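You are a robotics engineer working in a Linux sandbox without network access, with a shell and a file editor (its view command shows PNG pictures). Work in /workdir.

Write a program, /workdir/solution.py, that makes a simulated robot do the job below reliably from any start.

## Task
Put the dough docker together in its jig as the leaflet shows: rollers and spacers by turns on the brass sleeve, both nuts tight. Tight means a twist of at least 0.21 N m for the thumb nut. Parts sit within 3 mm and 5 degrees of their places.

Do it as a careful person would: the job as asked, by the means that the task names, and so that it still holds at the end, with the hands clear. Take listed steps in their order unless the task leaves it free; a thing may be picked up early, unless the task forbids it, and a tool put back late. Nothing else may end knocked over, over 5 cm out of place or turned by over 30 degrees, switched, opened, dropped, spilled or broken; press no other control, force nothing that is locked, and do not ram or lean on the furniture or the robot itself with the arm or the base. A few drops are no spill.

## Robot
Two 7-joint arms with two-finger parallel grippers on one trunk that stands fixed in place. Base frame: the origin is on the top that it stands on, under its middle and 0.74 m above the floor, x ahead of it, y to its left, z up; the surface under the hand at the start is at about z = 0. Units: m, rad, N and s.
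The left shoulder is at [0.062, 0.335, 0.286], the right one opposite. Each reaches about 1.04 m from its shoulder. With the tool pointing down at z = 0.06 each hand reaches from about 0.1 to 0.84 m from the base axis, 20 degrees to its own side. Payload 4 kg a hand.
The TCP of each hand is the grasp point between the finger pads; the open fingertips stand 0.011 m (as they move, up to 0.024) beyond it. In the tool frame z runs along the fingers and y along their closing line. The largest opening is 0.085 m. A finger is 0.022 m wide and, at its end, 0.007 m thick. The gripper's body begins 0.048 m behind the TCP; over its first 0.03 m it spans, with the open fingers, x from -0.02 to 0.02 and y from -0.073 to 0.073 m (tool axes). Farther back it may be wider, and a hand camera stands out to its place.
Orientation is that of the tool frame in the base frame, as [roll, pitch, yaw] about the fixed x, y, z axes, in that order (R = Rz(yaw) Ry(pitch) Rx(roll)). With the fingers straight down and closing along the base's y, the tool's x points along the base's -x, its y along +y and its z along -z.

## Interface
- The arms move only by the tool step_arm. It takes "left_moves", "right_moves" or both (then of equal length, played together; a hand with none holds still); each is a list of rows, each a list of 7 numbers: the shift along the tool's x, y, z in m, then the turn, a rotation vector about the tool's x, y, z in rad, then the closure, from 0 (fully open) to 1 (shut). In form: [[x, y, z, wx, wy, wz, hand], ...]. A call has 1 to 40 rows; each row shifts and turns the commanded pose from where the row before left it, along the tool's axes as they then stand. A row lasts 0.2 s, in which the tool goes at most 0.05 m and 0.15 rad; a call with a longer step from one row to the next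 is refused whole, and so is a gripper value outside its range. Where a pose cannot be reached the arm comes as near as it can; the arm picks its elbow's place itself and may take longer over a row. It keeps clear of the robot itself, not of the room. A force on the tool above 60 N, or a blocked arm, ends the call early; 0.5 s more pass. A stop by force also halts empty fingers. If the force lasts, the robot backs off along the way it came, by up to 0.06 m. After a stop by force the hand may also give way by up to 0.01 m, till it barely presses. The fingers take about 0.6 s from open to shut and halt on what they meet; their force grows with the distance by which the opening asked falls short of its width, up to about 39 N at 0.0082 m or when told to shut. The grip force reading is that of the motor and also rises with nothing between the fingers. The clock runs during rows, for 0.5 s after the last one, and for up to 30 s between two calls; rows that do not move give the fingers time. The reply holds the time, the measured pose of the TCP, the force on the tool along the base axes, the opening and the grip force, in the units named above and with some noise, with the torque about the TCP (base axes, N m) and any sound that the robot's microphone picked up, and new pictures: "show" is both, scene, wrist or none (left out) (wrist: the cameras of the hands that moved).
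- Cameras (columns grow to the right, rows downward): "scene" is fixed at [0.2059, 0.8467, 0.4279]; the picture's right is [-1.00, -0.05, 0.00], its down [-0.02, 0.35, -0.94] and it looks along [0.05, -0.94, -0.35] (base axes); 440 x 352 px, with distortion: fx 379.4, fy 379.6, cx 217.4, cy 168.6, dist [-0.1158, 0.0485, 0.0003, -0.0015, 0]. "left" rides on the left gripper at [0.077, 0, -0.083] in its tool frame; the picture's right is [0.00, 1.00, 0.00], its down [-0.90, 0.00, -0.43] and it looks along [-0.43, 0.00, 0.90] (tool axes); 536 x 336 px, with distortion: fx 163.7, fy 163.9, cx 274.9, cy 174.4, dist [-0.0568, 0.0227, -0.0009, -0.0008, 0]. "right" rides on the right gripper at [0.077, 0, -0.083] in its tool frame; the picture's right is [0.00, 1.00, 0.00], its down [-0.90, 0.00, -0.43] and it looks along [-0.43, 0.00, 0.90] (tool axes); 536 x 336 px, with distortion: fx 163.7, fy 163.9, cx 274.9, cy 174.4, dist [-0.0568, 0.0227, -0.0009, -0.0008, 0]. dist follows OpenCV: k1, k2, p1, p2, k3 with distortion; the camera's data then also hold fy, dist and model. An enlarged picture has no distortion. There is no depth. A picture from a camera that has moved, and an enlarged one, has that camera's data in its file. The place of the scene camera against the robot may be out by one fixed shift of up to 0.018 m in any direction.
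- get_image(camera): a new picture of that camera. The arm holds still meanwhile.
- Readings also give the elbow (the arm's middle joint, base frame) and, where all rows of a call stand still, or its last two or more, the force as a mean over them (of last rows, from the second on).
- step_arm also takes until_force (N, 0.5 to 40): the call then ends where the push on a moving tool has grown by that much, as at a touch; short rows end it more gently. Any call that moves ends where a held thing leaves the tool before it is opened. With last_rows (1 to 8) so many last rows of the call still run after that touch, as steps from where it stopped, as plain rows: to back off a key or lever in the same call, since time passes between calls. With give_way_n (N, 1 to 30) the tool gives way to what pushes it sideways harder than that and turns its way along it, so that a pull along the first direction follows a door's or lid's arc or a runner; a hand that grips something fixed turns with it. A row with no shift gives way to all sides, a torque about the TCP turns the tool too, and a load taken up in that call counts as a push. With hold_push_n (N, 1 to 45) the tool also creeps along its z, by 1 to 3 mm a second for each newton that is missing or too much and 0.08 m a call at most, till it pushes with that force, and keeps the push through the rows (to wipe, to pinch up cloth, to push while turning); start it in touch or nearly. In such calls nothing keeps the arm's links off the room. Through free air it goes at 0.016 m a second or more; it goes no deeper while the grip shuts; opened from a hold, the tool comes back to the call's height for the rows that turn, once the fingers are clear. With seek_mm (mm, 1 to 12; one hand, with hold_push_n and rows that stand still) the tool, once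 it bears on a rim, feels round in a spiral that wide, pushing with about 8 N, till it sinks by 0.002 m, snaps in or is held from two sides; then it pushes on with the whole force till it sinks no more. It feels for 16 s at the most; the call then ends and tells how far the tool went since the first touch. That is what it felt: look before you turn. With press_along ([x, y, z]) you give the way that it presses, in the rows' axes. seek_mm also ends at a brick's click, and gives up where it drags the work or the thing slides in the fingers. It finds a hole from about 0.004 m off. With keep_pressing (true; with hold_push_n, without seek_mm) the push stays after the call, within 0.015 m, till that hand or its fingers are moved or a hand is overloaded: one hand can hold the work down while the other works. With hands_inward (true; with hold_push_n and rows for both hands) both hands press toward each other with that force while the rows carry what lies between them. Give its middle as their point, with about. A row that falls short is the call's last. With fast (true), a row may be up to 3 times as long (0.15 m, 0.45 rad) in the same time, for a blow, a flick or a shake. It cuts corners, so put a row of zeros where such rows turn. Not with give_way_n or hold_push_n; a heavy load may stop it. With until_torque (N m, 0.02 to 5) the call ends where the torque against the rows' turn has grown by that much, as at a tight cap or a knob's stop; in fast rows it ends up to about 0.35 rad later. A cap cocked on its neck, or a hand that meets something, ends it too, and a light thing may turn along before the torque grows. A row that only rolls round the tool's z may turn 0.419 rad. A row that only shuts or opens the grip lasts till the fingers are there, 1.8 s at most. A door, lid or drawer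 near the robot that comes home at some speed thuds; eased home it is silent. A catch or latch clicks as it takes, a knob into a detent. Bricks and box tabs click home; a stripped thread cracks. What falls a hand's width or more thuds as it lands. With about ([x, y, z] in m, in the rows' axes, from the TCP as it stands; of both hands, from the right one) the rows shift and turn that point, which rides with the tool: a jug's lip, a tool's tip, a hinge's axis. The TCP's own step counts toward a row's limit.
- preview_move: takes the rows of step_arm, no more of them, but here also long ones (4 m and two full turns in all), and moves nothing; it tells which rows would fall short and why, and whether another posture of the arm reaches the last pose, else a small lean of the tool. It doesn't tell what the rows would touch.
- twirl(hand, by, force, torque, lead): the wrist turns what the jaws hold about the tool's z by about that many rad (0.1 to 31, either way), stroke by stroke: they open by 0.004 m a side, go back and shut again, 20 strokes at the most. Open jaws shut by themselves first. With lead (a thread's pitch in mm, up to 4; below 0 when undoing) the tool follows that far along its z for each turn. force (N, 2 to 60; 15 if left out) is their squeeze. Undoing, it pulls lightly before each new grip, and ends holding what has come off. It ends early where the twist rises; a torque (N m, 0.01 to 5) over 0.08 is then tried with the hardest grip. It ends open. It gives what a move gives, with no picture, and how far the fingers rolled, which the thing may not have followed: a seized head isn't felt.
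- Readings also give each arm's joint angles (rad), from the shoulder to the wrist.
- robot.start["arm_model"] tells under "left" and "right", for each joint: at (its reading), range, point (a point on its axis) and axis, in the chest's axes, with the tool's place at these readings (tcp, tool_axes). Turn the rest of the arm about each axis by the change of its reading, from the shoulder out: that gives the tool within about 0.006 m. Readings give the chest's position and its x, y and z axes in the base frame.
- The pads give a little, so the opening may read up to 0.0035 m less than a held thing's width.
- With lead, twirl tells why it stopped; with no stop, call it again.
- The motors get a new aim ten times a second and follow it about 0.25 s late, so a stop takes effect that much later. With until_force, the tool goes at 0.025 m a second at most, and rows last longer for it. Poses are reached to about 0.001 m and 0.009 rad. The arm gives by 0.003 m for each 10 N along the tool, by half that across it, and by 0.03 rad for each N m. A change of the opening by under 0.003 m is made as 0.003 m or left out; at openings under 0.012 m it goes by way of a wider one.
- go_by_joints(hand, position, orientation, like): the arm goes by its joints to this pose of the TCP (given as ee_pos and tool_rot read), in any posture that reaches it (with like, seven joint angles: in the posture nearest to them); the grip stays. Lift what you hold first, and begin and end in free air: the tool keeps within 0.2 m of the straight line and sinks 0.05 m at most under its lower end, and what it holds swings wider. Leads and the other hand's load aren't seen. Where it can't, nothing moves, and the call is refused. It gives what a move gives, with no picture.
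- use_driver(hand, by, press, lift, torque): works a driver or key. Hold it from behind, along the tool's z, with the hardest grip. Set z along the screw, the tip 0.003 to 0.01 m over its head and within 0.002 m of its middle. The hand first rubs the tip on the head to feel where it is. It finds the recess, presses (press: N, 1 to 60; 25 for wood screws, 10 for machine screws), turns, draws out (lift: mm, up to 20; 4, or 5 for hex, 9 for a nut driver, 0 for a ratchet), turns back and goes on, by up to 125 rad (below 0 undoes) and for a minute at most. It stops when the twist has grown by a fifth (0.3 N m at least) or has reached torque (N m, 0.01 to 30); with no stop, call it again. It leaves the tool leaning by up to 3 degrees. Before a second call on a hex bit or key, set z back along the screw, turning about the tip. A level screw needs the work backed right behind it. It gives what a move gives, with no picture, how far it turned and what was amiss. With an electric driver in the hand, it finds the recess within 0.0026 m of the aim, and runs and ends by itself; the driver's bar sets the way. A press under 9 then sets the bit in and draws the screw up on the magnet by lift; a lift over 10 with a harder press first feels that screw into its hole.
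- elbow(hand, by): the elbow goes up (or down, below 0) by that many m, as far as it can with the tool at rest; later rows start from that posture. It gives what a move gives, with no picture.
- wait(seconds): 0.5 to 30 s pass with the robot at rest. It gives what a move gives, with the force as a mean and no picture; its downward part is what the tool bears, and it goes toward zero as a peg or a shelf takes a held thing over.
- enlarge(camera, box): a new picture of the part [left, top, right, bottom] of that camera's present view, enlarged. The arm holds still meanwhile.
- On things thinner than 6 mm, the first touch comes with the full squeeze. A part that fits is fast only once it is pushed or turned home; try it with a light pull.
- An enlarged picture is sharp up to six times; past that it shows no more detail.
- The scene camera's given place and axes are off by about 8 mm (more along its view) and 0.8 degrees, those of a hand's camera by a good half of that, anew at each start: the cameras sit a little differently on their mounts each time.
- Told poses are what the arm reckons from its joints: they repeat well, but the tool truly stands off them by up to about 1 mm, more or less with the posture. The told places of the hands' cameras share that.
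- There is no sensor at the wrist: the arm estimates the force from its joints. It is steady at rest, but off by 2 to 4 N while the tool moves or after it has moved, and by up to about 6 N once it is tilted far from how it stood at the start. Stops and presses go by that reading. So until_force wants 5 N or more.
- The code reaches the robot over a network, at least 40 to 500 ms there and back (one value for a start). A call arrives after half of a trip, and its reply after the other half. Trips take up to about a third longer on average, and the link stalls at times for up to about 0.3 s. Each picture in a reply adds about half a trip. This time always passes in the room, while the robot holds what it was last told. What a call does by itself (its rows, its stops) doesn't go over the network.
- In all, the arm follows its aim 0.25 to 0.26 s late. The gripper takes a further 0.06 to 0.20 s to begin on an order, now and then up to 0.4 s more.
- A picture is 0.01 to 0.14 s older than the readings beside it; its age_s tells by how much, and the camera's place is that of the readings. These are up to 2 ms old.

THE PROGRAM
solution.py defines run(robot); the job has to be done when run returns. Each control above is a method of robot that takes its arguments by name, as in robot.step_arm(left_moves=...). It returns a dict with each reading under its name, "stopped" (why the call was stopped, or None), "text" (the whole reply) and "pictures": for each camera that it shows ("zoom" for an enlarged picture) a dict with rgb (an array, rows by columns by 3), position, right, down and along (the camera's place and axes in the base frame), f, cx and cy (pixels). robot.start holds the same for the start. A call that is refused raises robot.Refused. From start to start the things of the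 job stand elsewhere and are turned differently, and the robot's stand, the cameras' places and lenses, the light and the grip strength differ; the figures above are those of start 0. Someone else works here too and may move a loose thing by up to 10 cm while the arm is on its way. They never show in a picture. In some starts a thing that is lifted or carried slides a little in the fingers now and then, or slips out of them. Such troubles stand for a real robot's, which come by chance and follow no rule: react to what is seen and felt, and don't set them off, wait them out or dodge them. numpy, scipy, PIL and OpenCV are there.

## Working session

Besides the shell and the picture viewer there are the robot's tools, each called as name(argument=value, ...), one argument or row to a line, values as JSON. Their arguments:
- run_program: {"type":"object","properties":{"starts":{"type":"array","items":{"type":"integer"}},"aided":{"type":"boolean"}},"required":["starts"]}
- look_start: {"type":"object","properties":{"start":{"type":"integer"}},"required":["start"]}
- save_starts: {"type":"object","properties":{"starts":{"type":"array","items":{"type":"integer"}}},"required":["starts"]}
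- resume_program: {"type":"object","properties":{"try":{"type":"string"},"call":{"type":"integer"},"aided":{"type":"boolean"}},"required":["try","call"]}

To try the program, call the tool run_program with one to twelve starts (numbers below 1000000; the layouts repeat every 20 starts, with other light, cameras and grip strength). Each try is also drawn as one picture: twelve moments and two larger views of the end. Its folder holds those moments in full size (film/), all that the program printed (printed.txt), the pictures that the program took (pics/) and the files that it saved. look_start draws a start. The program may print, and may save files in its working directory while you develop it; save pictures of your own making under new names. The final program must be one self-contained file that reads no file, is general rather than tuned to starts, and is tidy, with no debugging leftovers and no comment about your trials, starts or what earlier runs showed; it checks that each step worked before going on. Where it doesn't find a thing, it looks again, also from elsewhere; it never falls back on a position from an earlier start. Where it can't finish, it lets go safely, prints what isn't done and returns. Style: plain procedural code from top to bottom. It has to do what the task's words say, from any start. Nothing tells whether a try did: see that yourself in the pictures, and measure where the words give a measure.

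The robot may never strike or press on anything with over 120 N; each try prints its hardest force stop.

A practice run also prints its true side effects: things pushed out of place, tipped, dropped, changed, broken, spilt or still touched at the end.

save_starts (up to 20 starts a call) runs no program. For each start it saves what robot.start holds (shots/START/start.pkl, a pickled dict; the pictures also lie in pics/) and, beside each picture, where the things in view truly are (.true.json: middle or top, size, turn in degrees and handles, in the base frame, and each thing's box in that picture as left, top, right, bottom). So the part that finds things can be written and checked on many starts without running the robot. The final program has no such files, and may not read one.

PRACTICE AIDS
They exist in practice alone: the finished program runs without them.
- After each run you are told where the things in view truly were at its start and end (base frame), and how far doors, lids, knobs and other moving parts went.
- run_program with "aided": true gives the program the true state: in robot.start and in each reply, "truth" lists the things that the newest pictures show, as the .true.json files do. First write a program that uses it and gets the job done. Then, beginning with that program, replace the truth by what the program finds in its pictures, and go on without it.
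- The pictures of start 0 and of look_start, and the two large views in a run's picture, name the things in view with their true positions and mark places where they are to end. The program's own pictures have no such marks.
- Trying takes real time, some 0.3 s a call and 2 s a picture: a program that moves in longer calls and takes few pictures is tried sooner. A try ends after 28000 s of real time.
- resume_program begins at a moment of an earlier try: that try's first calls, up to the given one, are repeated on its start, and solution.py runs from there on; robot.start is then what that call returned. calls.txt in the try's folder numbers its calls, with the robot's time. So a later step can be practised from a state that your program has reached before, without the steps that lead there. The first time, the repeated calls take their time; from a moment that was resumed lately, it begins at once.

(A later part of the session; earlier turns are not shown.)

```bash
cd /workdir && ls src && cat src/2_*.py src/3_*.py
```

```text
1_head.py
2_arm.py
3_see.py
4_find.py
5_plan.py
6_look.py
7_job.py
# ---------------------------------------------------------------- the arms

def call(control, **arguments):
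    reply = getattr(S.robot, control)(**arguments)
    S.now.update(reply)
    return reply


def tool(hand):
    return np.array(S.now[hand + "_ee_pos"]), Rotation.from_euler("xyz", S.now[hand + "_tool_rot"]).as_matrix()


def joints(hand):
    return np.array(S.now[hand + "_joint angles"])


def opening(hand):
    return S.now[hand + "_gripper_width"]


def fingertip(width):
    """How far the fingertips stand beyond the TCP; they swing on a link."""
    return np.sqrt(0.05715 ** 2 - (width / 2 - 0.0049) ** 2) - 0.032


def read_arm(hand):
    """The shoulder's place, the joints' senses and the tool's axes with all joints at zero."""
    model = S.robot.start["arm_model"][hand]
    R, senses = np.eye(3), []
    for angle, axis in zip(model["at"], np.array(model["axis"])):
        senses.append(np.sign((R @ axis).sum()))
        R = R @ rot(-angle * axis)
    shoulder = at_height(model["point"][0], model["point"][1][2]) + S.robot.start["chest position"]
    return Record(shoulder=shoulder, senses=np.array(senses), axes=R @ np.array(model["tool_axes"]).T,
                  limits=np.array(model["range"]), roll=np.sign(np.dot(model["axis"][6], model["tool_axes"][2])))


def zyz(R):
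    return np.array([np.arctan2(R[1, 2], R[0, 2]), np.arccos(np.clip(R[2, 2], -1, 1)), np.arctan2(R[2, 1], -R[2, 0])])


def posture(hand, pose, swivel=0.0, like=None):
    """Joint angles, elbow and wrist for a pose, with the elbow up; None if the arm cannot take it.

    Shoulder and wrist can each be set in two ways; the one nearer to like, or to a plain posture, is taken.
    """
    arm, (p, R) = S.arms[hand], pose
    wrist = p - WRIST_TO_TCP * R[:, 2]
    span = apart(wrist, arm.shoulder)
    if not 0.255 < span < 0.724:
        return None
    out = (wrist - arm.shoulder) / span
    hinge = rot(swivel * out) @ unit(np.array([-out[1], out[0], 0.0]))
    lift = np.arccos((UPPER_ARM ** 2 + span ** 2 - FOREARM ** 2) / (2 * UPPER_ARM * span))
    bend = np.arccos((span ** 2 - UPPER_ARM ** 2 - FOREARM ** 2) / (2 * UPPER_ARM * FOREARM))
    along = rot(-lift * hinge) @ out
    upper = np.c_[np.cross(hinge, along), hinge, along]
    angles = np.r_[zyz(upper), bend, zyz((upper @ rot(bend * Y)).T @ R @ arm.axes.T)]
    like = np.array([heading(out), 0.5, 0, bend, 0, 1.5, 0]) if like is None else like.angles * arm.senses
    for group, compared in ((slice(0, 3), 3), (slice(4, 7), 2)):
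        twins = angles[group], wrapped(angles[group] * [1, -1, 1] + [np.pi, 0, np.pi])
        angles[group] = min(twins, key=lambda twin: apart(twin[:compared], like[group][:compared]))
    angles *= arm.senses
    room = np.minimum(angles - arm.limits[:, 0], arm.limits[:, 1] - angles)
    if room[[0, 1, 2, 4, 6]].min() < 0.15 or room[5] < 0.06 or abs(angles[5]) < 0.2:
        return None
    return Record(angles=angles, elbow=arm.shoulder + UPPER_ARM * along, wrist=wrist, span=span)


def pose_of(hand, angles):
    """The tool's pose in a posture."""
    arm = S.arms[hand]
    q = angles * arm.senses
    upper = Rotation.from_euler("ZYZ", q[:3]).as_matrix()
    fore = upper @ rot(q[3] * Y)
    R = fore @ Rotation.from_euler("ZYZ", q[4:]).as_matrix() @ arm.axes
    return arm.shoulder + UPPER_ARM * upper[:, 2] + FOREARM * fore[:, 2] + WRIST_TO_TCP * R[:, 2], R


def rows_along(hand, poses, step):
    """The rows of step_arm that lead from the commanded pose through these poses."""
    (p, R), rows = S.aim[hand], []
    closure = float(np.clip(1 - S.asked[hand] / WIDEST, 0, 1))
    for p1, R1 in poses:
        turn = turn_between(R, R1)
        count = int(np.ceil(max(apart(p, p1) / step, np.linalg.norm(turn) / 0.1, 1)))
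        for k in range(count):
            rows.append([*((R @ rot(turn * k / count)).T @ (p1 - p) / count), *(turn / count), closure])
        p, R = p1, R1
    return np.array(rows).tolist()


def holding(hand, kind):
    """Whether the fingers stand as far apart as such a part is wide."""
    return abs(opening(hand) - SHAPES[kind].width + 0.001) < 0.0055


def check_hold(hand):
    if hand in S.held and ("left the tool" in (S.now["stopped"] or "") or not holding(hand, S.held[hand].kind)):
        raise Slipped


def move(hand, poses, step=0.03, **options):
    """Moves on straight lines through the poses and comes to rest; tells whether the tool got there."""
    rows = rows_along(hand, poses + poses[-1:], step)
    for first in range(0, len(rows), 40):
        stopped = call("step_arm", **{hand + "_moves": rows[first:first + 40]}, **options)["stopped"]
        if stopped:
            break
    p, R = tool(hand)
    arrived = not stopped and apart(p, poses[-1][0]) < 0.003 and np.linalg.norm(turn_between(R, poses[-1][1])) < 0.03
    S.aim[hand] = (poses[-1][0] + 0.2 * (p - poses[-1][0]), poses[-1][1]) if arrived else (p, R)
    check_hold(hand)
    return arrived


def shifted(hand, by):
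    return S.aim[hand][0] + by, S.aim[hand][1]


def would_arrive(hand, poses):
    return "fall short" not in S.robot.preview_move(**{hand + "_moves": rows_along(hand, poses, 0.1)})["text"]


def set_fingers(hand, width):
    S.asked[hand] = width
    call("step_arm", **{hand + "_moves": rows_along(hand, [S.aim[hand]] * 3, 1.0)})


def swing_to(hand, pose, angles, halvings=2):
    """Goes by the joints from one high pose to another, in stages if need be; tells whether the tool got there."""
    try:
        call("go_by_joints", hand=hand, position=pose[0].tolist(), like=angles.tolist(),
             orientation=Rotation.from_matrix(pose[1]).as_euler("xyz").tolist())
    except S.robot.Refused:
        between = (joints(hand) + angles) / 2
        halfway = pose_of(hand, between)
        halfway = overhead(hand, halfway, 0.38 + WRIST_TO_TCP * max(0.0, halfway[1][2, 2] + 0.2))
        return halvings > 0 and swing_to(hand, halfway, between, halvings - 1) and swing_to(hand, pose, angles, halvings - 1)
    arrived = not S.now["stopped"] and apart(tool(hand)[0], pose[0]) < 0.003
    S.aim[hand] = pose if arrived else tool(hand)
    check_hold(hand)
    return arrived


def overhead(hand, pose, height):
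    """The pose at this height above the given one, drawn in as far as the arm's reach needs."""
    p, R = at_height(pose[0], max(height, pose[0][2])), pose[1]
    out = p - WRIST_TO_TCP * R[:, 2] - S.arms[hand].shoulder
    level = np.hypot(out[0], out[1])
    return p - at_height(out, 0) * max(0.0, 1 - np.sqrt(0.70 ** 2 - out[2] ** 2) / level), R


def other_hand(hand):
    return HANDS[1 - HANDS.index(hand)]


def travel_height(kind=None):
    return TRAVEL_HEIGHT + (0.04 if kind in TUBES else 0.0)


def rise(hand):
    """Lifts the hand, straight up at first, to the height at which it travels; tells whether it is up there."""
    height = travel_height(S.held[hand].kind if hand in S.held else None)
    for attempt in range(4):
        if tool(hand)[0][2] > height - 0.015:
            break
        p, R = S.aim[hand]
        if attempt:
            unwind = -0.15 * joints(hand)[6] * S.arms[hand].roll
            inward = 0.03 * unit(at_height(S.arms[hand].shoulder - S.arms[other_hand(hand)].shoulder, 0)) * (p[2] > 0.22)
            move(hand, [(p + inward, R @ rot(unwind * Z))])
        low = overhead(hand, S.aim[hand], min(p[2] + HOVER, height))
        move(hand, [low, overhead(hand, low, height)])
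    return tool(hand)[0][2] > height - 0.015


def park(hand, places):
    """Puts the hand high up beside its own shoulder; farther out if the other hand is at a place near that."""
    shoulder = S.arms[hand].shoulder
    crowded = any(apart(place[:2], shoulder[:2]) < 0.3 for place in places)
    angle, reach, height = (1.0, 0.50, 0.38) if crowded else (1.15, 0.36, 0.42)
    place = at_height(shoulder + reach * bearing(angle * np.sign(shoulder[1])), height)
    if apart(tool(hand)[0], place) > 0.02 and rise(hand):
        poses = [(place, rot(yaw * Z) @ DOWN) for yaw in np.arange(0, 2 * np.pi, 0.3)]
        options = [(pose, bent.angles) for pose in poses for bent in [posture(hand, pose)] if bent]
        for pose, angles in sorted(options, key=lambda option: apart(option[1], joints(hand)))[::6]:
            if swing_to(hand, pose, angles):
                return


def close_by(way):
    """Whether the tool is low and near enough to go straight to the first pose of a planned way."""
    off = S.aim[way.hand][0] - way.poses[0][0]
    return (way.hand == S.busy and np.hypot(off[0], off[1]) < 0.045 and -0.045 < off[2] < 0.07
            and apart(way.angles[1], joints(way.hand)) < 0.9)


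def go_high(way):
    """Goes to the top of a planned way; tells whether the tool got there."""
    hand = way.hand
    park(other_hand(hand), [way.top[0], tool(hand)[0]])
    S.busy, S.jig = hand, S.calibrated.get(hand, S.jig)
    there = apart(S.aim[hand][0], way.top[0]) < 0.02 and apart(way.angles[0], joints(hand)) < 0.15
    return there or rise(hand) and swing_to(hand, way.top, way.angles[0])


def go_low(way):
    """Goes on to the first low pose of a planned way, if the arm can follow all of the way."""
    lead = [] if close_by(way) else [overhead(way.hand, way.poses[0], way.poses[0][0][2] + HOVER)]
    return would_arrive(way.hand, lead + way.poses) and move(way.hand, lead + way.poses[:1])


def carry_across(way):
    """Carries the held part to the first pose of a planned way just above the posts, if that is clear."""
    hand, (p0, R0), (p1, R1) = way.hand, S.aim[way.hand], way.poses[0]
    turn, height = turn_between(R0, R1), max(p1[2] + 0.022, 0.19)
    if np.linalg.norm(turn) > 1.9 or abs(way.angles[1] - joints(hand))[4:].max() > 1.7:
        return False
    level = [(at_height(p0 + k * (p1 - p0), height), R0 @ rot(k * turn)) for k in np.linspace(0, 1, 15)]
    balls = np.vstack([*hand_hull(way.width), np.c_[ends_of(S.held[hand]), [PIN_REACH] * 2]])
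    poses = [level[0], level[0], level[-1], level[-1]]
    return (all(posture(hand, pose) and gap(balls, pose, tall_things()) > 0.006 for pose in level)
            and would_arrive(hand, poses + way.poses) and move(hand, poses + way.poses[:1]))


def go(plan):
    """Goes to the first low pose of the best open way that plan gives; returns that way, or None."""
    refused = []
    while len(refused) < 6:
        way = plan(refused)
        if way is None or way.hand in S.held and not close_by(way) and carry_across(way):
            return way
        if (close_by(way) or go_high(way)) and go_low(way):
            return way
        refused.append(way)
    return None
# ---------------------------------------------------------------- pictures

def camera_axes(picture):
    u, _, v = np.linalg.svd(np.c_[picture["right"], picture["down"], picture["along"]])
    return u @ v


def camera_skew(hand, picture):
    """How far the told place of a camera lies from where the told pose of its tool puts it."""
    return picture["position"] - camera_axes(picture) @ S.mount[hand].T @ CAMERA_SEAT - tool(hand)[0]


def as_view(hand, picture):
    """A picture without distortion, with its camera and the pose of the tool that took it."""
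    S.skew[hand] += 0.3 * (camera_skew(hand, picture) - S.skew[hand])
    p, R = picture["position"] - S.skew[hand], camera_axes(picture)
    tool_axes = R @ S.mount[hand].T
    return Record(hand=hand, p=p, R=R, f=picture["f"], c=np.array([picture["cx"], picture["cy"]]) - 0.5,
                  rgb=picture["rgb"], tone=np.log(picture["rgb"].astype(np.float32) + 25), tensors={},
                  tool=(p - tool_axes @ CAMERA_SEAT, tool_axes), holding=hand in S.held)


def look(hand, points=None, margin=0.03):
    """Takes a picture: all of the camera's view, or enlarged to hold the points and a margin round them."""
    lens = S.lenses[hand]
    size = np.array(lens["rgb"].shape[1::-1])
    box = np.r_[0, 0, size]
    if points is not None:
        p, R = tool(hand)
        around = np.reshape(points, (-1, 1, 3)) + margin * np.r_[np.eye(3), -np.eye(3)]
        seen = ((around.reshape(-1, 3) - p) @ R - CAMERA_SEAT) @ S.mount[hand]
        flat = np.clip(seen[:, :2] / np.maximum(seen[:, 2:], 0.02), -1.6, 1.6)
        r2 = (flat ** 2).sum(1, keepdims=True)
        pixels = [lens["cx"], lens["cy"]] + lens["f"] * flat * (1 + lens["dist"][0] * r2 + lens["dist"][1] * r2 ** 2)
        half = size / 2 * np.clip((np.ptp(pixels, axis=0) / size).max(), 1 / 6, 1)
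        middle = np.clip((pixels.min(0) + pixels.max(0)) / 2, half, size - half)
        box = np.r_[middle - half, middle + half]
    return as_view(hand, call("enlarge", camera=hand, box=np.round(box).astype(int).tolist())["pictures"]["zoom"])


def eye(view):
    """The camera's pose, corrected by what is known of how it sits on its mount."""
    error = S.mount_error[view.hand]
    return view.p + view.R @ error[:3], view.R @ rot(error[3:])


def project(view, points):
    p, R = eye(view)
    seen = (points - p) @ R
    return view.c + view.f * seen[..., :2] / np.maximum(seen[..., 2:], 1e-3)


def rays(view, pixels):
    flat = (np.asarray(pixels, float) - view.c) / view.f
    return unit(np.concatenate([flat, np.ones_like(flat[..., :1])], axis=-1)) @ eye(view)[1].T


def on_level(view, pixels, z):
    """Where the pixels' rays meet the level z."""
    p, along = eye(view)[0], rays(view, pixels)
    return p + along * (z - p[2]) / np.minimum(along[..., 2:], -0.05)


def in_sight(view, pixels):
    """Which pixels lie in the picture and clear of the open gripper."""
    across, down = np.moveaxis((pixels - view.c) / view.f, -1, 0)
    behind_gripper = (down > 0.65) | ((down > 0.15) & (abs(across) > 0.3) & (abs(across) < 2.2 * down + 0.3))
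    return ((pixels > 2) & (pixels < np.array(view.rgb.shape[1::-1]) - 3)).all(-1) & (view.holding | ~behind_gripper)


def sample(image, pixels):
    """The image's values at a rows-by-columns array of pixels."""
    return cv2.remap(image, pixels.astype(np.float32), None, cv2.INTER_LINEAR, borderMode=cv2.BORDER_REPLICATE)


# ---------------------------------------------------------------- outlines: rows of point and tangent

def arc(x, y, z, radius, first=0.0, last=2 * np.pi, count=32):
    a = first + (np.arange(count) + 0.5) / count * (last - first)
    return np.c_[x + radius * np.cos(a), y + radius * np.sin(a), np.full(count, z), -np.sin(a), np.cos(a), 0 * a]


def segment(a, b, count):
    a, b = np.array(a, float), np.array(b, float)
    return np.c_[a + np.outer((np.arange(count) + 0.5) / count, b - a), np.tile(unit(b - a), (count, 1))]


def flanks(seen_from, x, radius, low, high, count):
    """The two sides of an upright cylinder."""
    towards = seen_from - x * X
    spread = np.arccos(min(1.0, radius / np.hypot(towards[0], towards[1])))
    feet = [x * X + radius * bearing(heading(towards) + side * spread) for side in (1, -1)]
    return [segment(foot + low * Z, foot + high * Z, count) for foot in feet] if spread > 0.3 else []


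def hole(shape, x, z):
    """The bore's edge under its chamfer, and the chamfer's fainter rim, in the face at z."""
    return [arc(x, 0, z - np.sign(z) * CHAMFER, shape.bore, count=24), arc(x, 0, z, shape.bore + CHAMFER, count=8)]


def stadium(z):
    radius = SHAPES["plate"].radius
    return ([segment([-POST_X, s * radius, z], [POST_X, s * radius, z], 20) for s in (1, -1)]
            + [arc(s * POST_X, 0, z, radius, -s * np.pi / 2, (2 - s) * np.pi / 2, 12) for s in (1, -1)])


def jig_outline(seen_from):
    lines = stadium(FRAME_TOP - 0.0005)
    for s in (1, -1):
        z = 0.011 * (s * seen_from[:2] < [0.105, 0.045])
        lines += [segment([s * 0.105, -0.04, z[0]], [s * 0.105, 0.04, z[0]], 8),
                  segment([-0.1, s * 0.045, z[1]], [0.1, s * 0.045, z[1]], 16),
                  arc(s * 0.094, 0.034, 0.013, 0.0047, count=12), arc(s * 0.094, -0.034, 0.013, 0.0047, count=12),
                  arc(s * POST_X, 0, POST_TOP, 0.003, count=12)]
        lines += flanks(seen_from, s * POST_X, POST_RADIUS, SLEEVE_TOP, POST_TOP - 0.001, 6)
    return lines


def near_rim(seen_from, z, radius):
    """The half of a cylinder's rim that faces the camera."""
    return arc(0, 0, z, radius, heading(seen_from) - 1.4, heading(seen_from) + 1.4, 12)


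def collar_outline(seen_from):
    head, end = -SHAPES["nut"].half, -underside("nut")
    return flanks(seen_from, 0, COLLAR_RADIUS, end, head, 2) + [near_rim(seen_from, z, COLLAR_RADIUS) for z in (head, end)]


def round_outline(kind, seen_from):
    shape, beside = SHAPES[kind], np.hypot(seen_from[0], seen_from[1])
    lines = flanks(seen_from, 0, shape.radius, -shape.half, shape.half, 24 if kind in TUBES else 5)
    for end, face in ((1, shape.half), (-1, -underside(kind))):
        if end * seen_from[2] > shape.half + 0.15 * beside:
            lines += [arc(0, 0, end * shape.half, shape.radius)] + hole(shape, 0, face)
        elif beside > 1.05 * shape.radius:
            lines.append(near_rim(seen_from, end * shape.half, shape.radius))
    return lines + (collar_outline(seen_from) if kind == "nut" and seen_from[2] < 0.25 * beside else [])


def outline(view, part):
    """The edges that a thing shows to the camera, in the base frame."""
    seen_from = part.R.T @ (eye(view)[0] - part.p)
    near = np.sign(seen_from[2])
    if part.kind == "jig":
        lines = jig_outline(seen_from)
    elif part.kind == "post":
        lines = [arc(0, 0, 0, 0.003, count=24)] + flanks(seen_from, 0, POST_RADIUS, -0.011, -0.001, 10)
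    elif part.kind == "knurl":
        ridges = [SHAPES["nut"].radius * bearing(heading(seen_from) + angle) for angle in np.linspace(-0.9, 0.9, 17)]
        lines = [segment(ridge - 0.004 * Z, ridge + 0.004 * Z, 3) for ridge in ridges]
    elif part.kind == "collar":
        lines = collar_outline(seen_from)
    elif part.kind == "plate":
        shape = SHAPES["plate"]
        lines = stadium(near * shape.half) + hole(shape, POST_X, near * shape.half) + hole(shape, -POST_X, near * shape.half)
    elif part.kind == "roller":
        shape = SHAPES["roller"]
        lines = [arc(0, 0, near * shape.half, shape.radius)] + hole(shape, 0, near * shape.half)
        for R, s in product([rot(k * PIN_STEP * Z) for k in range(12)], (1, -1)):
            lines.append(segment(R @ [0.021, s * 0.003, 0], R @ [PIN_REACH, s * 0.0015, 0], 2))
    else:
        lines = round_outline(part.kind, seen_from)
    lines = np.vstack(lines)
    return part.p + lines[:, :3] @ part.R.T, lines[:, 3:] @ part.R.T


# ---------------------------------------------------------------- fitting outlines to pictures

def normals(view, points, tangents):
    along = project(view, points + 1e-4 * tangents) - project(view, points) + 1e-9
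    return unit(along)[:, ::-1] * [-1, 1]


def pixels_per_metre(view, point):
    p, R = eye(view)
    return view.f / max((point - p) @ R[:, 2], 0.03)


def edge_directions(view, blur):
    """The doubled direction of the edge at each pixel, near unit length where the edge is clear."""
    blur = max(0.8, round(blur * 2) / 2)
    if blur not in view.tensors:
        soft = cv2.GaussianBlur(view.tone, (0, 0), min(blur, 1.5))
        gx, gy = cv2.Sobel(soft, -1, 1, 0) / 8, cv2.Sobel(soft, -1, 0, 1) / 8
        tensor = np.dstack([(gx * gx - gy * gy).sum(2), (2 * gx * gy).sum(2), (gx * gx + gy * gy).sum(2)])
        view.tensors[blur] = cv2.GaussianBlur(tensor[..., :2] / (tensor[..., 2:] + 0.025 ** 2), (0, 0), blur * 0.7)
    return view.tensors[blur]


def agreement(view, part, shifts=np.zeros((1, 3)), blur=0.0):
    """How well the outline lies on edges, from about 0 to 1, for each shift of the thing."""
    points, tangents = outline(view, part)
    nx, ny = normals(view, points, tangents).T
    pixels = project(view, points + shifts[:, None])
    field = sample(edge_directions(view, blur * pixels_per_metre(view, part.p)), pixels)
    shown = in_sight(view, pixels)
    along = (field[..., 0] * (nx * nx - ny * ny) + field[..., 1] * 2 * nx * ny) * shown
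    return along.sum(1) / np.maximum(shown.sum(1), 0.7 * len(points))


def search(view, part, step, reaches, turns=np.zeros((1, 3))):
    """Lays the thing where its outline agrees best, among turns and a grid of shifts."""
    shifts = grid(step, *reaches)
    turned = [thing(part.kind, part.p, rot(turn) @ part.R) for turn in turns]
    scores = np.array([agreement(view, option, shifts, step / 2) for option in turned])
    best_turn, best_shift = np.unravel_index(scores.argmax(), scores.shape)
    part.p, part.R, part.score = part.p + shifts[best_shift], turned[best_turn].R, scores.max()


def edge_offsets(view, part, reach):
    """Outline points, how their pixels move with them, the pixel offsets to the nearest clear edges, and weights."""
    points, tangents = outline(view, part)
    pixels, across = project(view, points), normals(view, points, tangents)
    reach = max(2.0, reach * pixels_per_metre(view, part.p))
    steps = np.arange(-reach - 1, reach + 1.1, 0.5)
    soft = cv2.GaussianBlur(view.tone, (0, 0), 0.8)
    profile = sum(sample(soft, (pixels + side * across[:, ::-1] * [-1, 1])[:, None] + steps[:, None] * across[:, None])
                  for side in (-1.2, 0, 1.2)) / 3
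    slope = np.linalg.norm(profile[:, 2:] - profile[:, :-2], axis=2)
    before, middle, after, steps = slope[:, :-2], slope[:, 1:-1], slope[:, 2:], steps[2:-2]
    merit = np.minimum(middle, 0.2) * (middle > before) * (middle >= after) * np.exp(-0.5 * (steps / reach) ** 2)
    best = np.arange(len(points)), merit.argmax(1)
    offsets = steps[best[1]] + 0.25 * (before - after)[best] / np.minimum((before - 2 * middle + after)[best], -1e-6)
    weights = np.minimum(merit[best] / 0.06, 1) ** 2 * in_sight(view, pixels) / (1 + (2.5 * offsets / reach) ** 2)
    gains = np.stack([((project(view, points + 1e-5 * axis) - pixels) * across).sum(1) * 1e5 for axis in np.eye(3)], 1)
    return points, gains, offsets, weights


def fit(views, part, doubt, reaches=(0.002, 0.002, 0.0012, 0.0008, 0.0006, 0.0006), axes=np.eye(3), mount_doubt=None):
    """Refines a thing's pose on the edges in the views.

    doubt holds how far its shift and turn along the axes may be out; with mount_doubt the camera's
    seat on its mount is refined as well.
    """
    doubt = np.r_[doubt, np.full(6, 1e-9) if mount_doubt is None else mount_doubt]
    total = np.zeros(12)
    for reach in reaches:
        normal, pull = np.diag(1 / doubt ** 2), -total / doubt ** 2
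        for view in views:
            points, gains, offsets, weights = edge_offsets(view, part, reach)
            p, R = eye(view)
            slopes = np.c_[gains @ axes, np.cross(points - part.p, gains) @ axes,
                           -gains @ R, -np.cross(points - p, gains) @ R]
            normal += slopes.T @ (slopes * weights[:, None]) / 4
            pull += slopes.T @ (offsets * weights) / 4
        change = np.linalg.solve(normal, pull)
        total += change
        part.p, part.R = part.p + axes @ change[:3], rot(axes @ change[3:6]) @ part.R
        S.mount_error[views[0].hand] += change[6:]
    part.score = float(np.mean([agreement(view, part)[0] for view in views]))
```

```bash
cd /workdir && cat src/4_*.py src/5_*.py
```

```text
# ---------------------------------------------------------------- recognising things

def colour_masks(view):
    """For each kind of thing, the pixels that have about its colour, judged against the wooden top's."""
    tone = cv2.GaussianBlur(np.log(view.rgb.astype(np.float32) + 8), (0, 0), 0.8)
    values = np.dstack([tone[..., 1], tone[..., 0] - tone[..., 1], tone[..., 2] - tone[..., 1]])
    woody = (values[..., 1] - values[..., 2] > 0.2) & (values[..., 1] > 0.03)
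    if woody.mean() > 0.3 or view.hand not in S.wood:
        S.wood[view.hand] = np.median(values[woody], axis=0)
    light, red, blue = np.moveaxis(values - S.wood[view.hand], -1, 0)
    grey, brass = (abs(red + 0.22) < 0.14) & (abs(blue - 0.35) < 0.2), blue < -0.22
    masks = {"board": (red < -0.36) & (blue > 0.5), "jig": grey & (light < -0.1), "plate": grey & (light > -0.1),
             "roller": grey & (light > 0.25), "spacer": (red < -0.42) & (blue < 0.3),
             "nut": brass | (light > 0.45) & (blue < 0.32), "grip": (light < -0.25) & (red > 0.03),
             "sleeve": brass | (light < -0.3) & (red > -0.35) & (blue < 0.3)}
    masks["wood"] = (abs(red) < 0.1) & (abs(blue) < 0.16) & (light > -0.45) & ~masks["grip"]
    masks["empty"] = masks["wood"] | masks["board"]
    return masks


def opened(mask, size):
    """The mask without what is thinner than so many pixels."""
    return cv2.morphologyEx(mask.astype(np.uint8), cv2.MORPH_OPEN, np.ones((size, size)))


def within(view, mask, points):
    """Which of the points show in the mask."""
    pixels = project(view, points)
    columns, rows = np.clip(np.round(pixels), 0, np.array(mask.shape[::-1]) - 1).astype(int).T
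    return in_sight(view, pixels) & (mask[rows, columns] > 0)


def cover(view, part):
    """The mask of the pixels that a part takes up."""
    corners = np.round(np.clip(project(view, outline(view, part)[0]), -9999, 9999)).astype(np.int32)
    return cv2.fillConvexPoly(np.zeros(view.rgb.shape[:2], np.uint8), cv2.convexHull(corners), 1) > 0


def tint(view, mask, part):
    """The share of a part's pixels that lie in the mask."""
    covered = cover(view, part)
    return (mask & covered).sum() / max(covered.sum(), 1)


def patches(view, mask, least, most):
    """The middle pixels of the mask's patches whose area on the top lies between these bounds."""
    found = []
    for contour in cv2.findContours(mask.astype(np.uint8), cv2.RETR_LIST, cv2.CHAIN_APPROX_NONE)[0]:
        if len(contour) > 12 and cv2.contourArea(contour, True) < 0:
            rim = cv2.convexHull(contour)[:, 0].astype(float)
            area = cv2.contourArea(on_level(view, rim, 0.005)[:, :2].astype(np.float32))
            if least < area < most and rays(view, rim)[:, 2].max() < -0.4:
                found.append(np.array(cv2.minAreaRect(contour)[0]))
    return found


def attitudes(kind):
    """The axes in which a thing may lie: those of it standing, and those of it leaning or fallen over."""
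    period, count = {"jig": (np.pi, 36), "plate": (np.pi, 36), "roller": (PIN_STEP, 6)}.get(kind, (1.0, 1))
    standing = [rot(k * period / count * Z) for k in range(count)]
    if kind in TUBES:
        return standing, [rot(np.pi / 2 * bearing(angle)) for angle in np.arange(0, np.pi, np.pi / 24)]
    tilts = {"jig": (), "plate": (), "roller": (0.3,)}.get(kind, (0.4, 0.8, 1.2, np.pi / 2))
    return standing, [rot(tilt * bearing(angle)) @ R for tilt in tilts for angle in np.arange(12) * np.pi / 6 for R in standing[::2]]


def recognise(view, kind, pixel, span, step, height=None):
    """The thing of this kind that best explains the edges round a pixel, however it lies."""
    best = thing(kind, 0 * Z)
    for choices, handicap in zip(attitudes(kind), (0.0, 0.04)):
        support = PLATE_REST if kind == "plate" else BOARD_TOP / 2
        options = [thing(kind, on_level(view, pixel, support + resting_height(kind, R) if height is None else height), R)
                   for R in choices]
        for option in options:
            search(view, option, step, [span * X, span * Y])
        for option in sorted(options, key=lambda option: -option.score)[:3]:
            lean = 0.2 if handicap else 1e-6
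            fit([view], option, [span, span, 0.006, lean, lean, 0.1], step * np.array([2, 1.5, 1, 0.7, 0.5]))
            if option.score > best.score + handicap:
                best = option
        if best.score > 0.75:
            break
    return best


def right_way_up(views, nut):
    """The nut with its collar at the end where it shows, or else at the hidden end."""
    options, evidence = [nut, turned_over(nut)], []
    for option in options:
        fit(views, option, [0.003, 0.003, 0.003, 0.05, 0.05, 1e-6])
        hidden = unit(eye(views[0])[0] - option.p) @ option.R[:, 2] > 0.3
        collar = agreement(views[0], thing("collar", option.p, option.R), grid(0.0004, 0.0008 * X, 0.0008 * Y))
        evidence.append(0.35 if hidden else collar.max())
    return options[np.argmax(evidence)]


def out_of_question(view, kind, pixel):
    """Whether a pixel shows the docker itself, a tall thing of the room or a place beyond all reach."""
    ray = np.array([on_level(view, pixel, z) for z in np.arange(0.005, POST_TOP, 0.01)])
    for x in (0.0,) if kind == "plate" else (POST_X, -POST_X):
        if np.hypot(*(ray - on_jig(x, 0))[:, :2].T).min() < 0.022:
            return True
    beside = np.hypot(*(S.room[:, None, :2] - ray[2:, :2]).T).T
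    return ((beside < 0.01) & (S.room[:, 2:3] > ray[2:, 2])).any() or all(
        apart(ray[0, :2], S.arms[hand].shoulder[:2]) > 0.95 for hand in S.calibrated)


def note_parts(view, kinds):
    """Brings the list of loose parts, and of bare spots, up to date with a picture."""
    masks = colour_masks(view)
    S.parts = [part for part in S.parts if not in_sight(view, project(view, outline(view, part)[0])).all()
               or tint(view, masks["empty"], part) < 0.85]
    for kind in kinds:
        for pixel in patches(view, masks[kind], *SHAPES[kind].patch):
            if out_of_question(view, kind, pixel):
                continue
            part = recognise(view, kind, pixel, 0.014 if kind in TUBES else 0.006, 0.002)
            if part.score > 0.52 and tint(view, masks[kind], part) > (0.22 if kind == "sleeve" else 0.38):
                rivals = [other for other in S.parts if apart(other.p[:2], part.p[:2]) < 0.02]
                if not rivals:
                    S.parts.append(part)
                elif part.score > rivals[0].score:
                    vars(rivals[0]).update(vars(part))
    disc = np.vstack([arc(0, 0, 0, radius)[:, :3] for radius in (0.01, 0.025, 0.04)])
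    for spot in at_height(np.round(eye(view)[0] / 0.05) * 0.05, 0) + grid(0.05, 0.25 * X, 0.25 * Y):
        if within(view, masks["wood"], spot + disc).all() and all(apart(spot, other) > 0.01 for other in S.bare):
            S.bare.append(spot)


def stereo_points(first, second):
    """The places of the pixels that match between two pictures taken side by side."""
    (p, R), baseline = eye(first), eye(second)[0] - eye(first)[0]
    right = unit(baseline)
    down = unit(np.cross(R[:, 2], right))
    axes = np.c_[right, down, np.cross(right, down)]
    flat = np.dstack(np.meshgrid(np.arange(-360, 260), np.arange(-170, 170))) / first.f
    along = np.dstack([flat, np.ones(flat.shape[:2])]) @ axes.T
    pixels = [project(view, eye(view)[0] + along) for view in (first, second)]
    matcher = cv2.StereoSGBM_create(0, 96, 7, P1=1200, P2=4700, disp12MaxDiff=1, uniquenessRatio=12,
                                    speckleWindowSize=80, speckleRange=1)
    disparity = matcher.compute(sample(first.rgb, pixels[0]), sample(second.rgb, pixels[1])) / 16
    points = p + along * (first.f * np.linalg.norm(baseline) / np.maximum(disparity, 1))[..., None]
    return points[in_sight(first, pixels[0]) & in_sight(second, project(second, points)) & (disparity > 8)]


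def map_room(pairs):
    """Columns for the tall things round the work, such as the leaflets."""
    points = np.vstack([stereo_points(*pair) for pair in pairs])
    points = points[(points[:, 2] > 0.04) & (points[:, 2] < 0.3)]
    for view in [view for pair in pairs for view in pair]:
        seen_through = cv2.erode(colour_masks(view)["empty"].astype(np.uint8), np.ones((5, 5)))
        points = points[~within(view, seen_through, points)]
    known = [*robot_columns()[:, :2], on_jig(POST_X, 0)[:2], on_jig(-POST_X, 0)[:2]]
    for place, radius in zip(known, [0.11] * (len(known) - 2) + [0.06] * 2):
        points = points[np.hypot(*(points[:, :2] - place).T) > radius]
    cells, index = np.unique(np.round(points[:, :2] / 0.015), axis=0, return_inverse=True)
    heights = [points[index.ravel() == k, 2] for k in range(len(cells))]
    S.room = np.array([[*(0.015 * cell), np.percentile(z, 90) + 0.01, 0.011] for cell, z in zip(cells, heights)
                       if len(z) >= 8]).reshape(-1, 4)
    crowd = np.array([len(near) for near in cKDTree(S.room[:, :2]).query_ball_point(S.room[:, :2], 0.06)], int)
    S.room = S.room[crowd >= 14]
# ---------------------------------------------------------------- planning

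def hand_hull(width):
    """Balls (x, y, z, radius) that cover the fingers, and balls that cover the rest of the hand."""
    tip, half = fingertip(width), width / 2
    fingers = [[x, s * (half + radius), tip - back, radius] for s in (1, -1) for x in (-0.0075, 0, 0.0075)
               for back, radius in ((0.0035, 0.0035), (0.012, 0.0045), (0.024, 0.006))]
    body = [[0, s * y, z, radius] for s in (1, -1) for y, z, radius in
            ((half + 0.012, tip - 0.043, 0.015), (0.04 + 0.3 * half, -0.052, 0.02), (0.045, -0.078, 0.024))]
    body += [[0, 0, -0.072, 0.024], [0, 0, -0.11, 0.042], [0, 0, -0.15, 0.045], [0, 0, -0.18, 0.065],
             [0, 0, -0.24, 0.05], [0, 0, -WRIST_TO_TCP, 0.055], [0.082, 0, -0.092, 0.028], [0.055, 0, -0.115, 0.028]]
    return np.array(fingers), np.array(body)


def gap(balls, pose, columns):
    """The least room between balls that ride with a pose and upright columns (x, y, top, radius)."""
    centres = pose[0] + balls[:, :3] @ pose[1].T
    room = centres[:, 2] - balls[:, 3]
    if len(columns):
        beside = np.hypot(centres[:, :1] - columns[:, 0], centres[:, 1:2] - columns[:, 1]) - columns[:, 3]
        above = centres[:, 2:] - columns[:, 2]
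        outside = np.hypot(np.maximum(beside, 0), np.maximum(above, 0)) + np.minimum(np.maximum(beside, above), 0)
        room = np.minimum(room, outside.min(1) - balls[:, 3])
    return room.min()


def robot_columns():
    """Columns for the arms' feet and the mast between them."""
    return np.array([[*S.arms[hand].shoulder[:2], 0.3, 0.05] for hand in HANDS] + [[-0.05, 0, 0.1, 0.055], [-0.05, 0, 0.8, 0.025]])


def tall_things(part=None, post=None):
    """Columns for all that stands in the way, but for the part to be taken or the post to be served."""
    columns = list(robot_columns())
    for x in (POST_X, -POST_X):
        if S.jig and x != post:
            columns.append([*on_jig(x, 0)[:2], POST_TOP + 0.003, 0.015])
            if x > 0 and S.stack_top > FRAME_TOP:
                columns.append([*on_jig(x, 0)[:2], S.stack_top, PIN_REACH])
    for other in S.parts:
        if other is not part and other.kind in TUBES and upright(other):
            columns.append([*other.p[:2], other.p[2] + SHAPES[other.kind].half, SHAPES[other.kind].radius + 0.004])
    return np.vstack([columns, S.room])


def plan_way(hand, poses, width, columns, height=TRAVEL_HEIGHT, wrist_room=0.0):
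    """A way from overhead through the poses, with the arm's postures and a cost; None if there is none."""
    columns = columns[np.hypot(*(columns[:, :2] - poses[0][0][:2]).T) < 0.45]
    top = overhead(hand, poses[0], height)
    for swivel in (0, 0.35, -0.35, 0.7, -0.7):
        bents = []
        for pose in poses[::-1] + [top]:
            bents.insert(0, posture(hand, pose, swivel, *bents[:1]))
            if bents[0] is None:
                break
        if bents[0] and abs(np.diff([bent.angles for bent in bents], axis=0)).max() < 1.3:
            break
    else:
        return None
    if abs(bents[-1].angles[6]) > S.arms[hand].limits[6, 1] - wrist_room:
        return None
    fingers, body = hand_hull(width)
    passed = poses + [(poses[0][0] + k * (top[0] - poses[0][0]), top[1]) for k in (0.25, 0.5, 1.0)]
    forearm = np.c_[np.linspace(bents[-1].wrist, bents[-1].elbow, 5), np.full(5, 0.05)]
    room = min([gap(body, pose, columns) for pose in passed] + [gap(forearm, (0 * Z, np.eye(3)), columns)])
    if room < 0.003 or min(gap(fingers, pose, columns) for pose in passed) < -0.0005:
        return None
    cost = (abs(swivel) + 40 * max(0.0, 0.035 - room) + 0.25 * apart(bents[1].angles, joints(hand))
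            + 20 * max(0.0, 0.28 - bents[-1].span, bents[-1].span - 0.70) + 2 * max(0.0, 0.45 - abs(bents[-1].angles[5]))
            + max(0.0, abs(bents[-1].angles[6]) - 2.4))
    return Record(hand=hand, top=top, poses=poses, angles=[bent.angles for bent in bents], cost=cost, width=width)


def was_refused(hand, R, refused):
    return any(way.hand == hand and np.linalg.norm(turn_between(way.top[1], R)) < 0.45 for way in refused)


def cheapest(ways):
    return min((way for way in ways if way), key=lambda way: way.cost, default=None)


def carrying(held, centre, yaw, tilt=0.0):
    """The tool's pose that has the held part at this place, upright or tilted about the closing line."""
    R = rot(yaw * Z) @ rot(tilt * Y) @ held.R.T
    return centre - R @ held.p, R


def lowest_hold(held, step):
    """How low the part's middle can be brought on its post before the post's tip meets the palm."""
    return max(step.z, POST_TOP + 0.006 - (0.048 + held.p[2]))


def aside_pose(held, step, yaw):
    """The pose from which the camera sees both the held part and the post."""
    p, R = carrying(held, on_jig(step.x, POST_TOP + 0.018 + underside(held.kind)), yaw)
    forward = unit(at_height(np.cross(R[:, 1], -Z), 0))
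    return p - (0.032 * R[:, 1] if held.kind == "plate" else (0.018 + SHAPES[held.kind].width / 2) * forward), R


def plan_placing(hand, held, step, refused=()):
    """The best way to bring a held part onto its post."""
    period = {"plate": np.pi, "roller": PIN_STEP}.get(held.kind, np.pi / 8)
    columns, ways = tall_things(post=step.x), []
    for yaw in heading(S.jig.R[:, 0]) + step.turn + np.arange(0, 2 * np.pi - 0.01, period):
        poses = [aside_pose(held, step, yaw), carrying(held, on_jig(step.x, lowest_hold(held, step)), yaw)]
        if not was_refused(hand, poses[0][1], refused):
            way = plan_way(hand, poses, SHAPES[held.kind].width + 0.012, columns, travel_height(held.kind))
            if way:
                way.yaw = yaw
                ways.append(way)
    return cheapest(ways)


def plan_over_post(hand, x, heights, refused=(), wrist_room=0.0):
    """The best way for an empty hand to point straight down at a post, through these heights."""
    columns = tall_things(post=x)
    turns = [rot(yaw * Z) @ DOWN for yaw in heading(-tool(hand)[1][:, 0]) + np.arange(0, 2 * np.pi, np.pi / 8)]
    return cheapest(plan_way(hand, [(on_jig(x, z), R) for z in heights], 0.05, columns, wrist_room=wrist_room)
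                    for R in turns if not was_refused(hand, R, refused))


def plan_setting_down(hand, held, refused=()):
    """The best way to put a held part on a bare spot of the top, as nearly upright as the hand can turn it."""
    columns, ways, width = tall_things(), [], SHAPES[held.kind].width + 0.012
    spots = [spot for spot in S.bare if apart(spot, S.jig.p) > 0.15 and all(apart(part.p[:2], spot[:2]) > 0.08 for part in S.parts)]
    for tilt in np.radians((0, 20, 70, 80, 90, 180) if held.kind == "nut" else (0, 90)):
        above = (resting_height(held.kind, rot(tilt * Y)) + 0.003) * Z
        if gap(hand_hull(width)[1], carrying(held, above, 0.0, tilt), []) < 0.003:
            continue
        for spot in sorted(spots, key=lambda spot: apart(spot, S.jig.p))[:30:2]:
            square = cheapest(plan_way(hand, [(spot + 0.025 * Z, rot(yaw * Z) @ DOWN)], width, columns) for yaw in (0, 2, 4))
            for yaw in np.arange(0, 2 * np.pi, np.pi / 4) if square else ():
                p, R = carrying(held, spot + above, yaw, tilt)
                way = not was_refused(hand, R, refused) and plan_way(hand, [(p + HOVER * Z, R), (p, R)], width, columns)
                if way:
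                    way.cost += square.cost
                    way.place = spot + above, yaw, tilt
                    ways.append(way)
        if ways:
            break
    return cheapest(ways)


def hold(kind, lean, depth, over):
    """The part's pose in the tool's axes for a grasp that leans by this angle about the closing line.

    The fingers' farthest corners are depth below the part's top, and over beyond its axis.
    """
    shape = SHAPES[kind]
    R = rot(-lean * Y) @ DOWN
    sideways = -R[:, 0] * (np.sign(lean) or 1.0)
    tip = (R[:, 2] * (shape.half - depth + HALF_PAD * abs(np.sin(lean)))
           + sideways * (over - HALF_PAD * abs(np.cos(lean))))
    return thing(kind, fingertip(shape.width) * Z - tip, R)


def holds(part):
    """The ways to hold a part, each with a cost; a nut on its head is taken from the side, to turn it over."""
    shape = SHAPES[part.kind]
    if part.R[2, 2] < -0.5:
        return [(0.1 * (65 - lean), turned_over(hold(part.kind, np.radians(lean), 0.0085, 0.012))) for lean in (65, 57, 50)]
    if part.R[2, 2] > 0.5:
        leans = (0, 6, -6) if part.kind == "roller" else (0, 10, -10, 20, -20, 30, 40)
        depth = min(shape.depth, part.p[2] + shape.half - 0.0015) if upright(part) else shape.depth
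        return [(0.05 * abs(lean) + 0.3 * (lean < 0), hold(part.kind, np.radians(lean), depth,
                 HALF_PAD + 0.009 * abs(np.sin(np.radians(lean))))) for lean in leans]
    depths = (0.035, 0.05, 0.06) if part.kind in TUBES else (shape.depth,)
    return [(0.03 * abs(lean + 50) + 10 * depth, hold(part.kind, np.radians(lean), depth, min(0.010, shape.radius - 0.0015)))
            for lean in (-50, -40, -60, -30, -70) for depth in depths]


def stances(part):
    """The part's axes for each direction from which the fingers may close on it."""
    if part.kind == "plate":
        return [part.R @ rot(turn * Z) for turn in (0, np.pi)]
    if part.kind == "roller":
        return [part.R @ rot((k + 0.5) * PIN_STEP * Z) for k in range(12)]
    ends = (1, -1) if abs(part.R[2, 2]) <= 0.5 and part.kind != "nut" else (1,)
    axes = []
    for axis in [end * part.R[:, 2] for end in ends]:
        level = unit(np.cross(Z, axis) + 1e-9 * Y)
        axes += [np.c_[np.cross(level, axis), level, axis] @ rot(k * np.pi / 12 * Z) for k in range(24)]
    return axes


def to_be_righted(part):
    """A nut needs a square hold to start on its thread, so one that does not stand is first stood up."""
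    return part.kind == "nut" and part.R[2, 2] < 0.98


def plan_grasp(part, step, refused):
    """The best way to take a part, with a hand and a hold that can also bring it where it is to go."""
    columns, best = tall_things(part=part), None
    width = SHAPES[part.kind].width + 0.014
    for (extra, held), hand in product(holds(part), S.calibrated):
        extra += 0.8 * (hand != S.busy)
        if best and extra > best.cost:
            continue
        ways = []
        for axes in stances(part):
            R = axes @ held.R.T
            p = part.p - R @ held.p
            if R[2, 2] < -0.4 and abs(R[2, 1]) < 0.45 and not was_refused(hand, R, refused):
                way = plan_way(hand, [(p + HOVER * Z, R), (p, R)], width, columns)
                if way:
                    way.cost += extra + 3 * abs(R[2, 1]) + 300 * max(0.0, 0.001 - gap(hand_hull(width)[0], (p, R), part.clutter))
                    way.held = thing(part.kind, held.p, held.R @ rot((part.kind == "roller") * PIN_STEP / 2 * Z))
                    ways.append(way)
        way = cheapest(ways)
        if way and (best is None or way.cost < best.cost):
            if plan_setting_down(hand, way.held) if to_be_righted(part) else plan_placing(hand, way.held, step):
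                best = way
    return best
```

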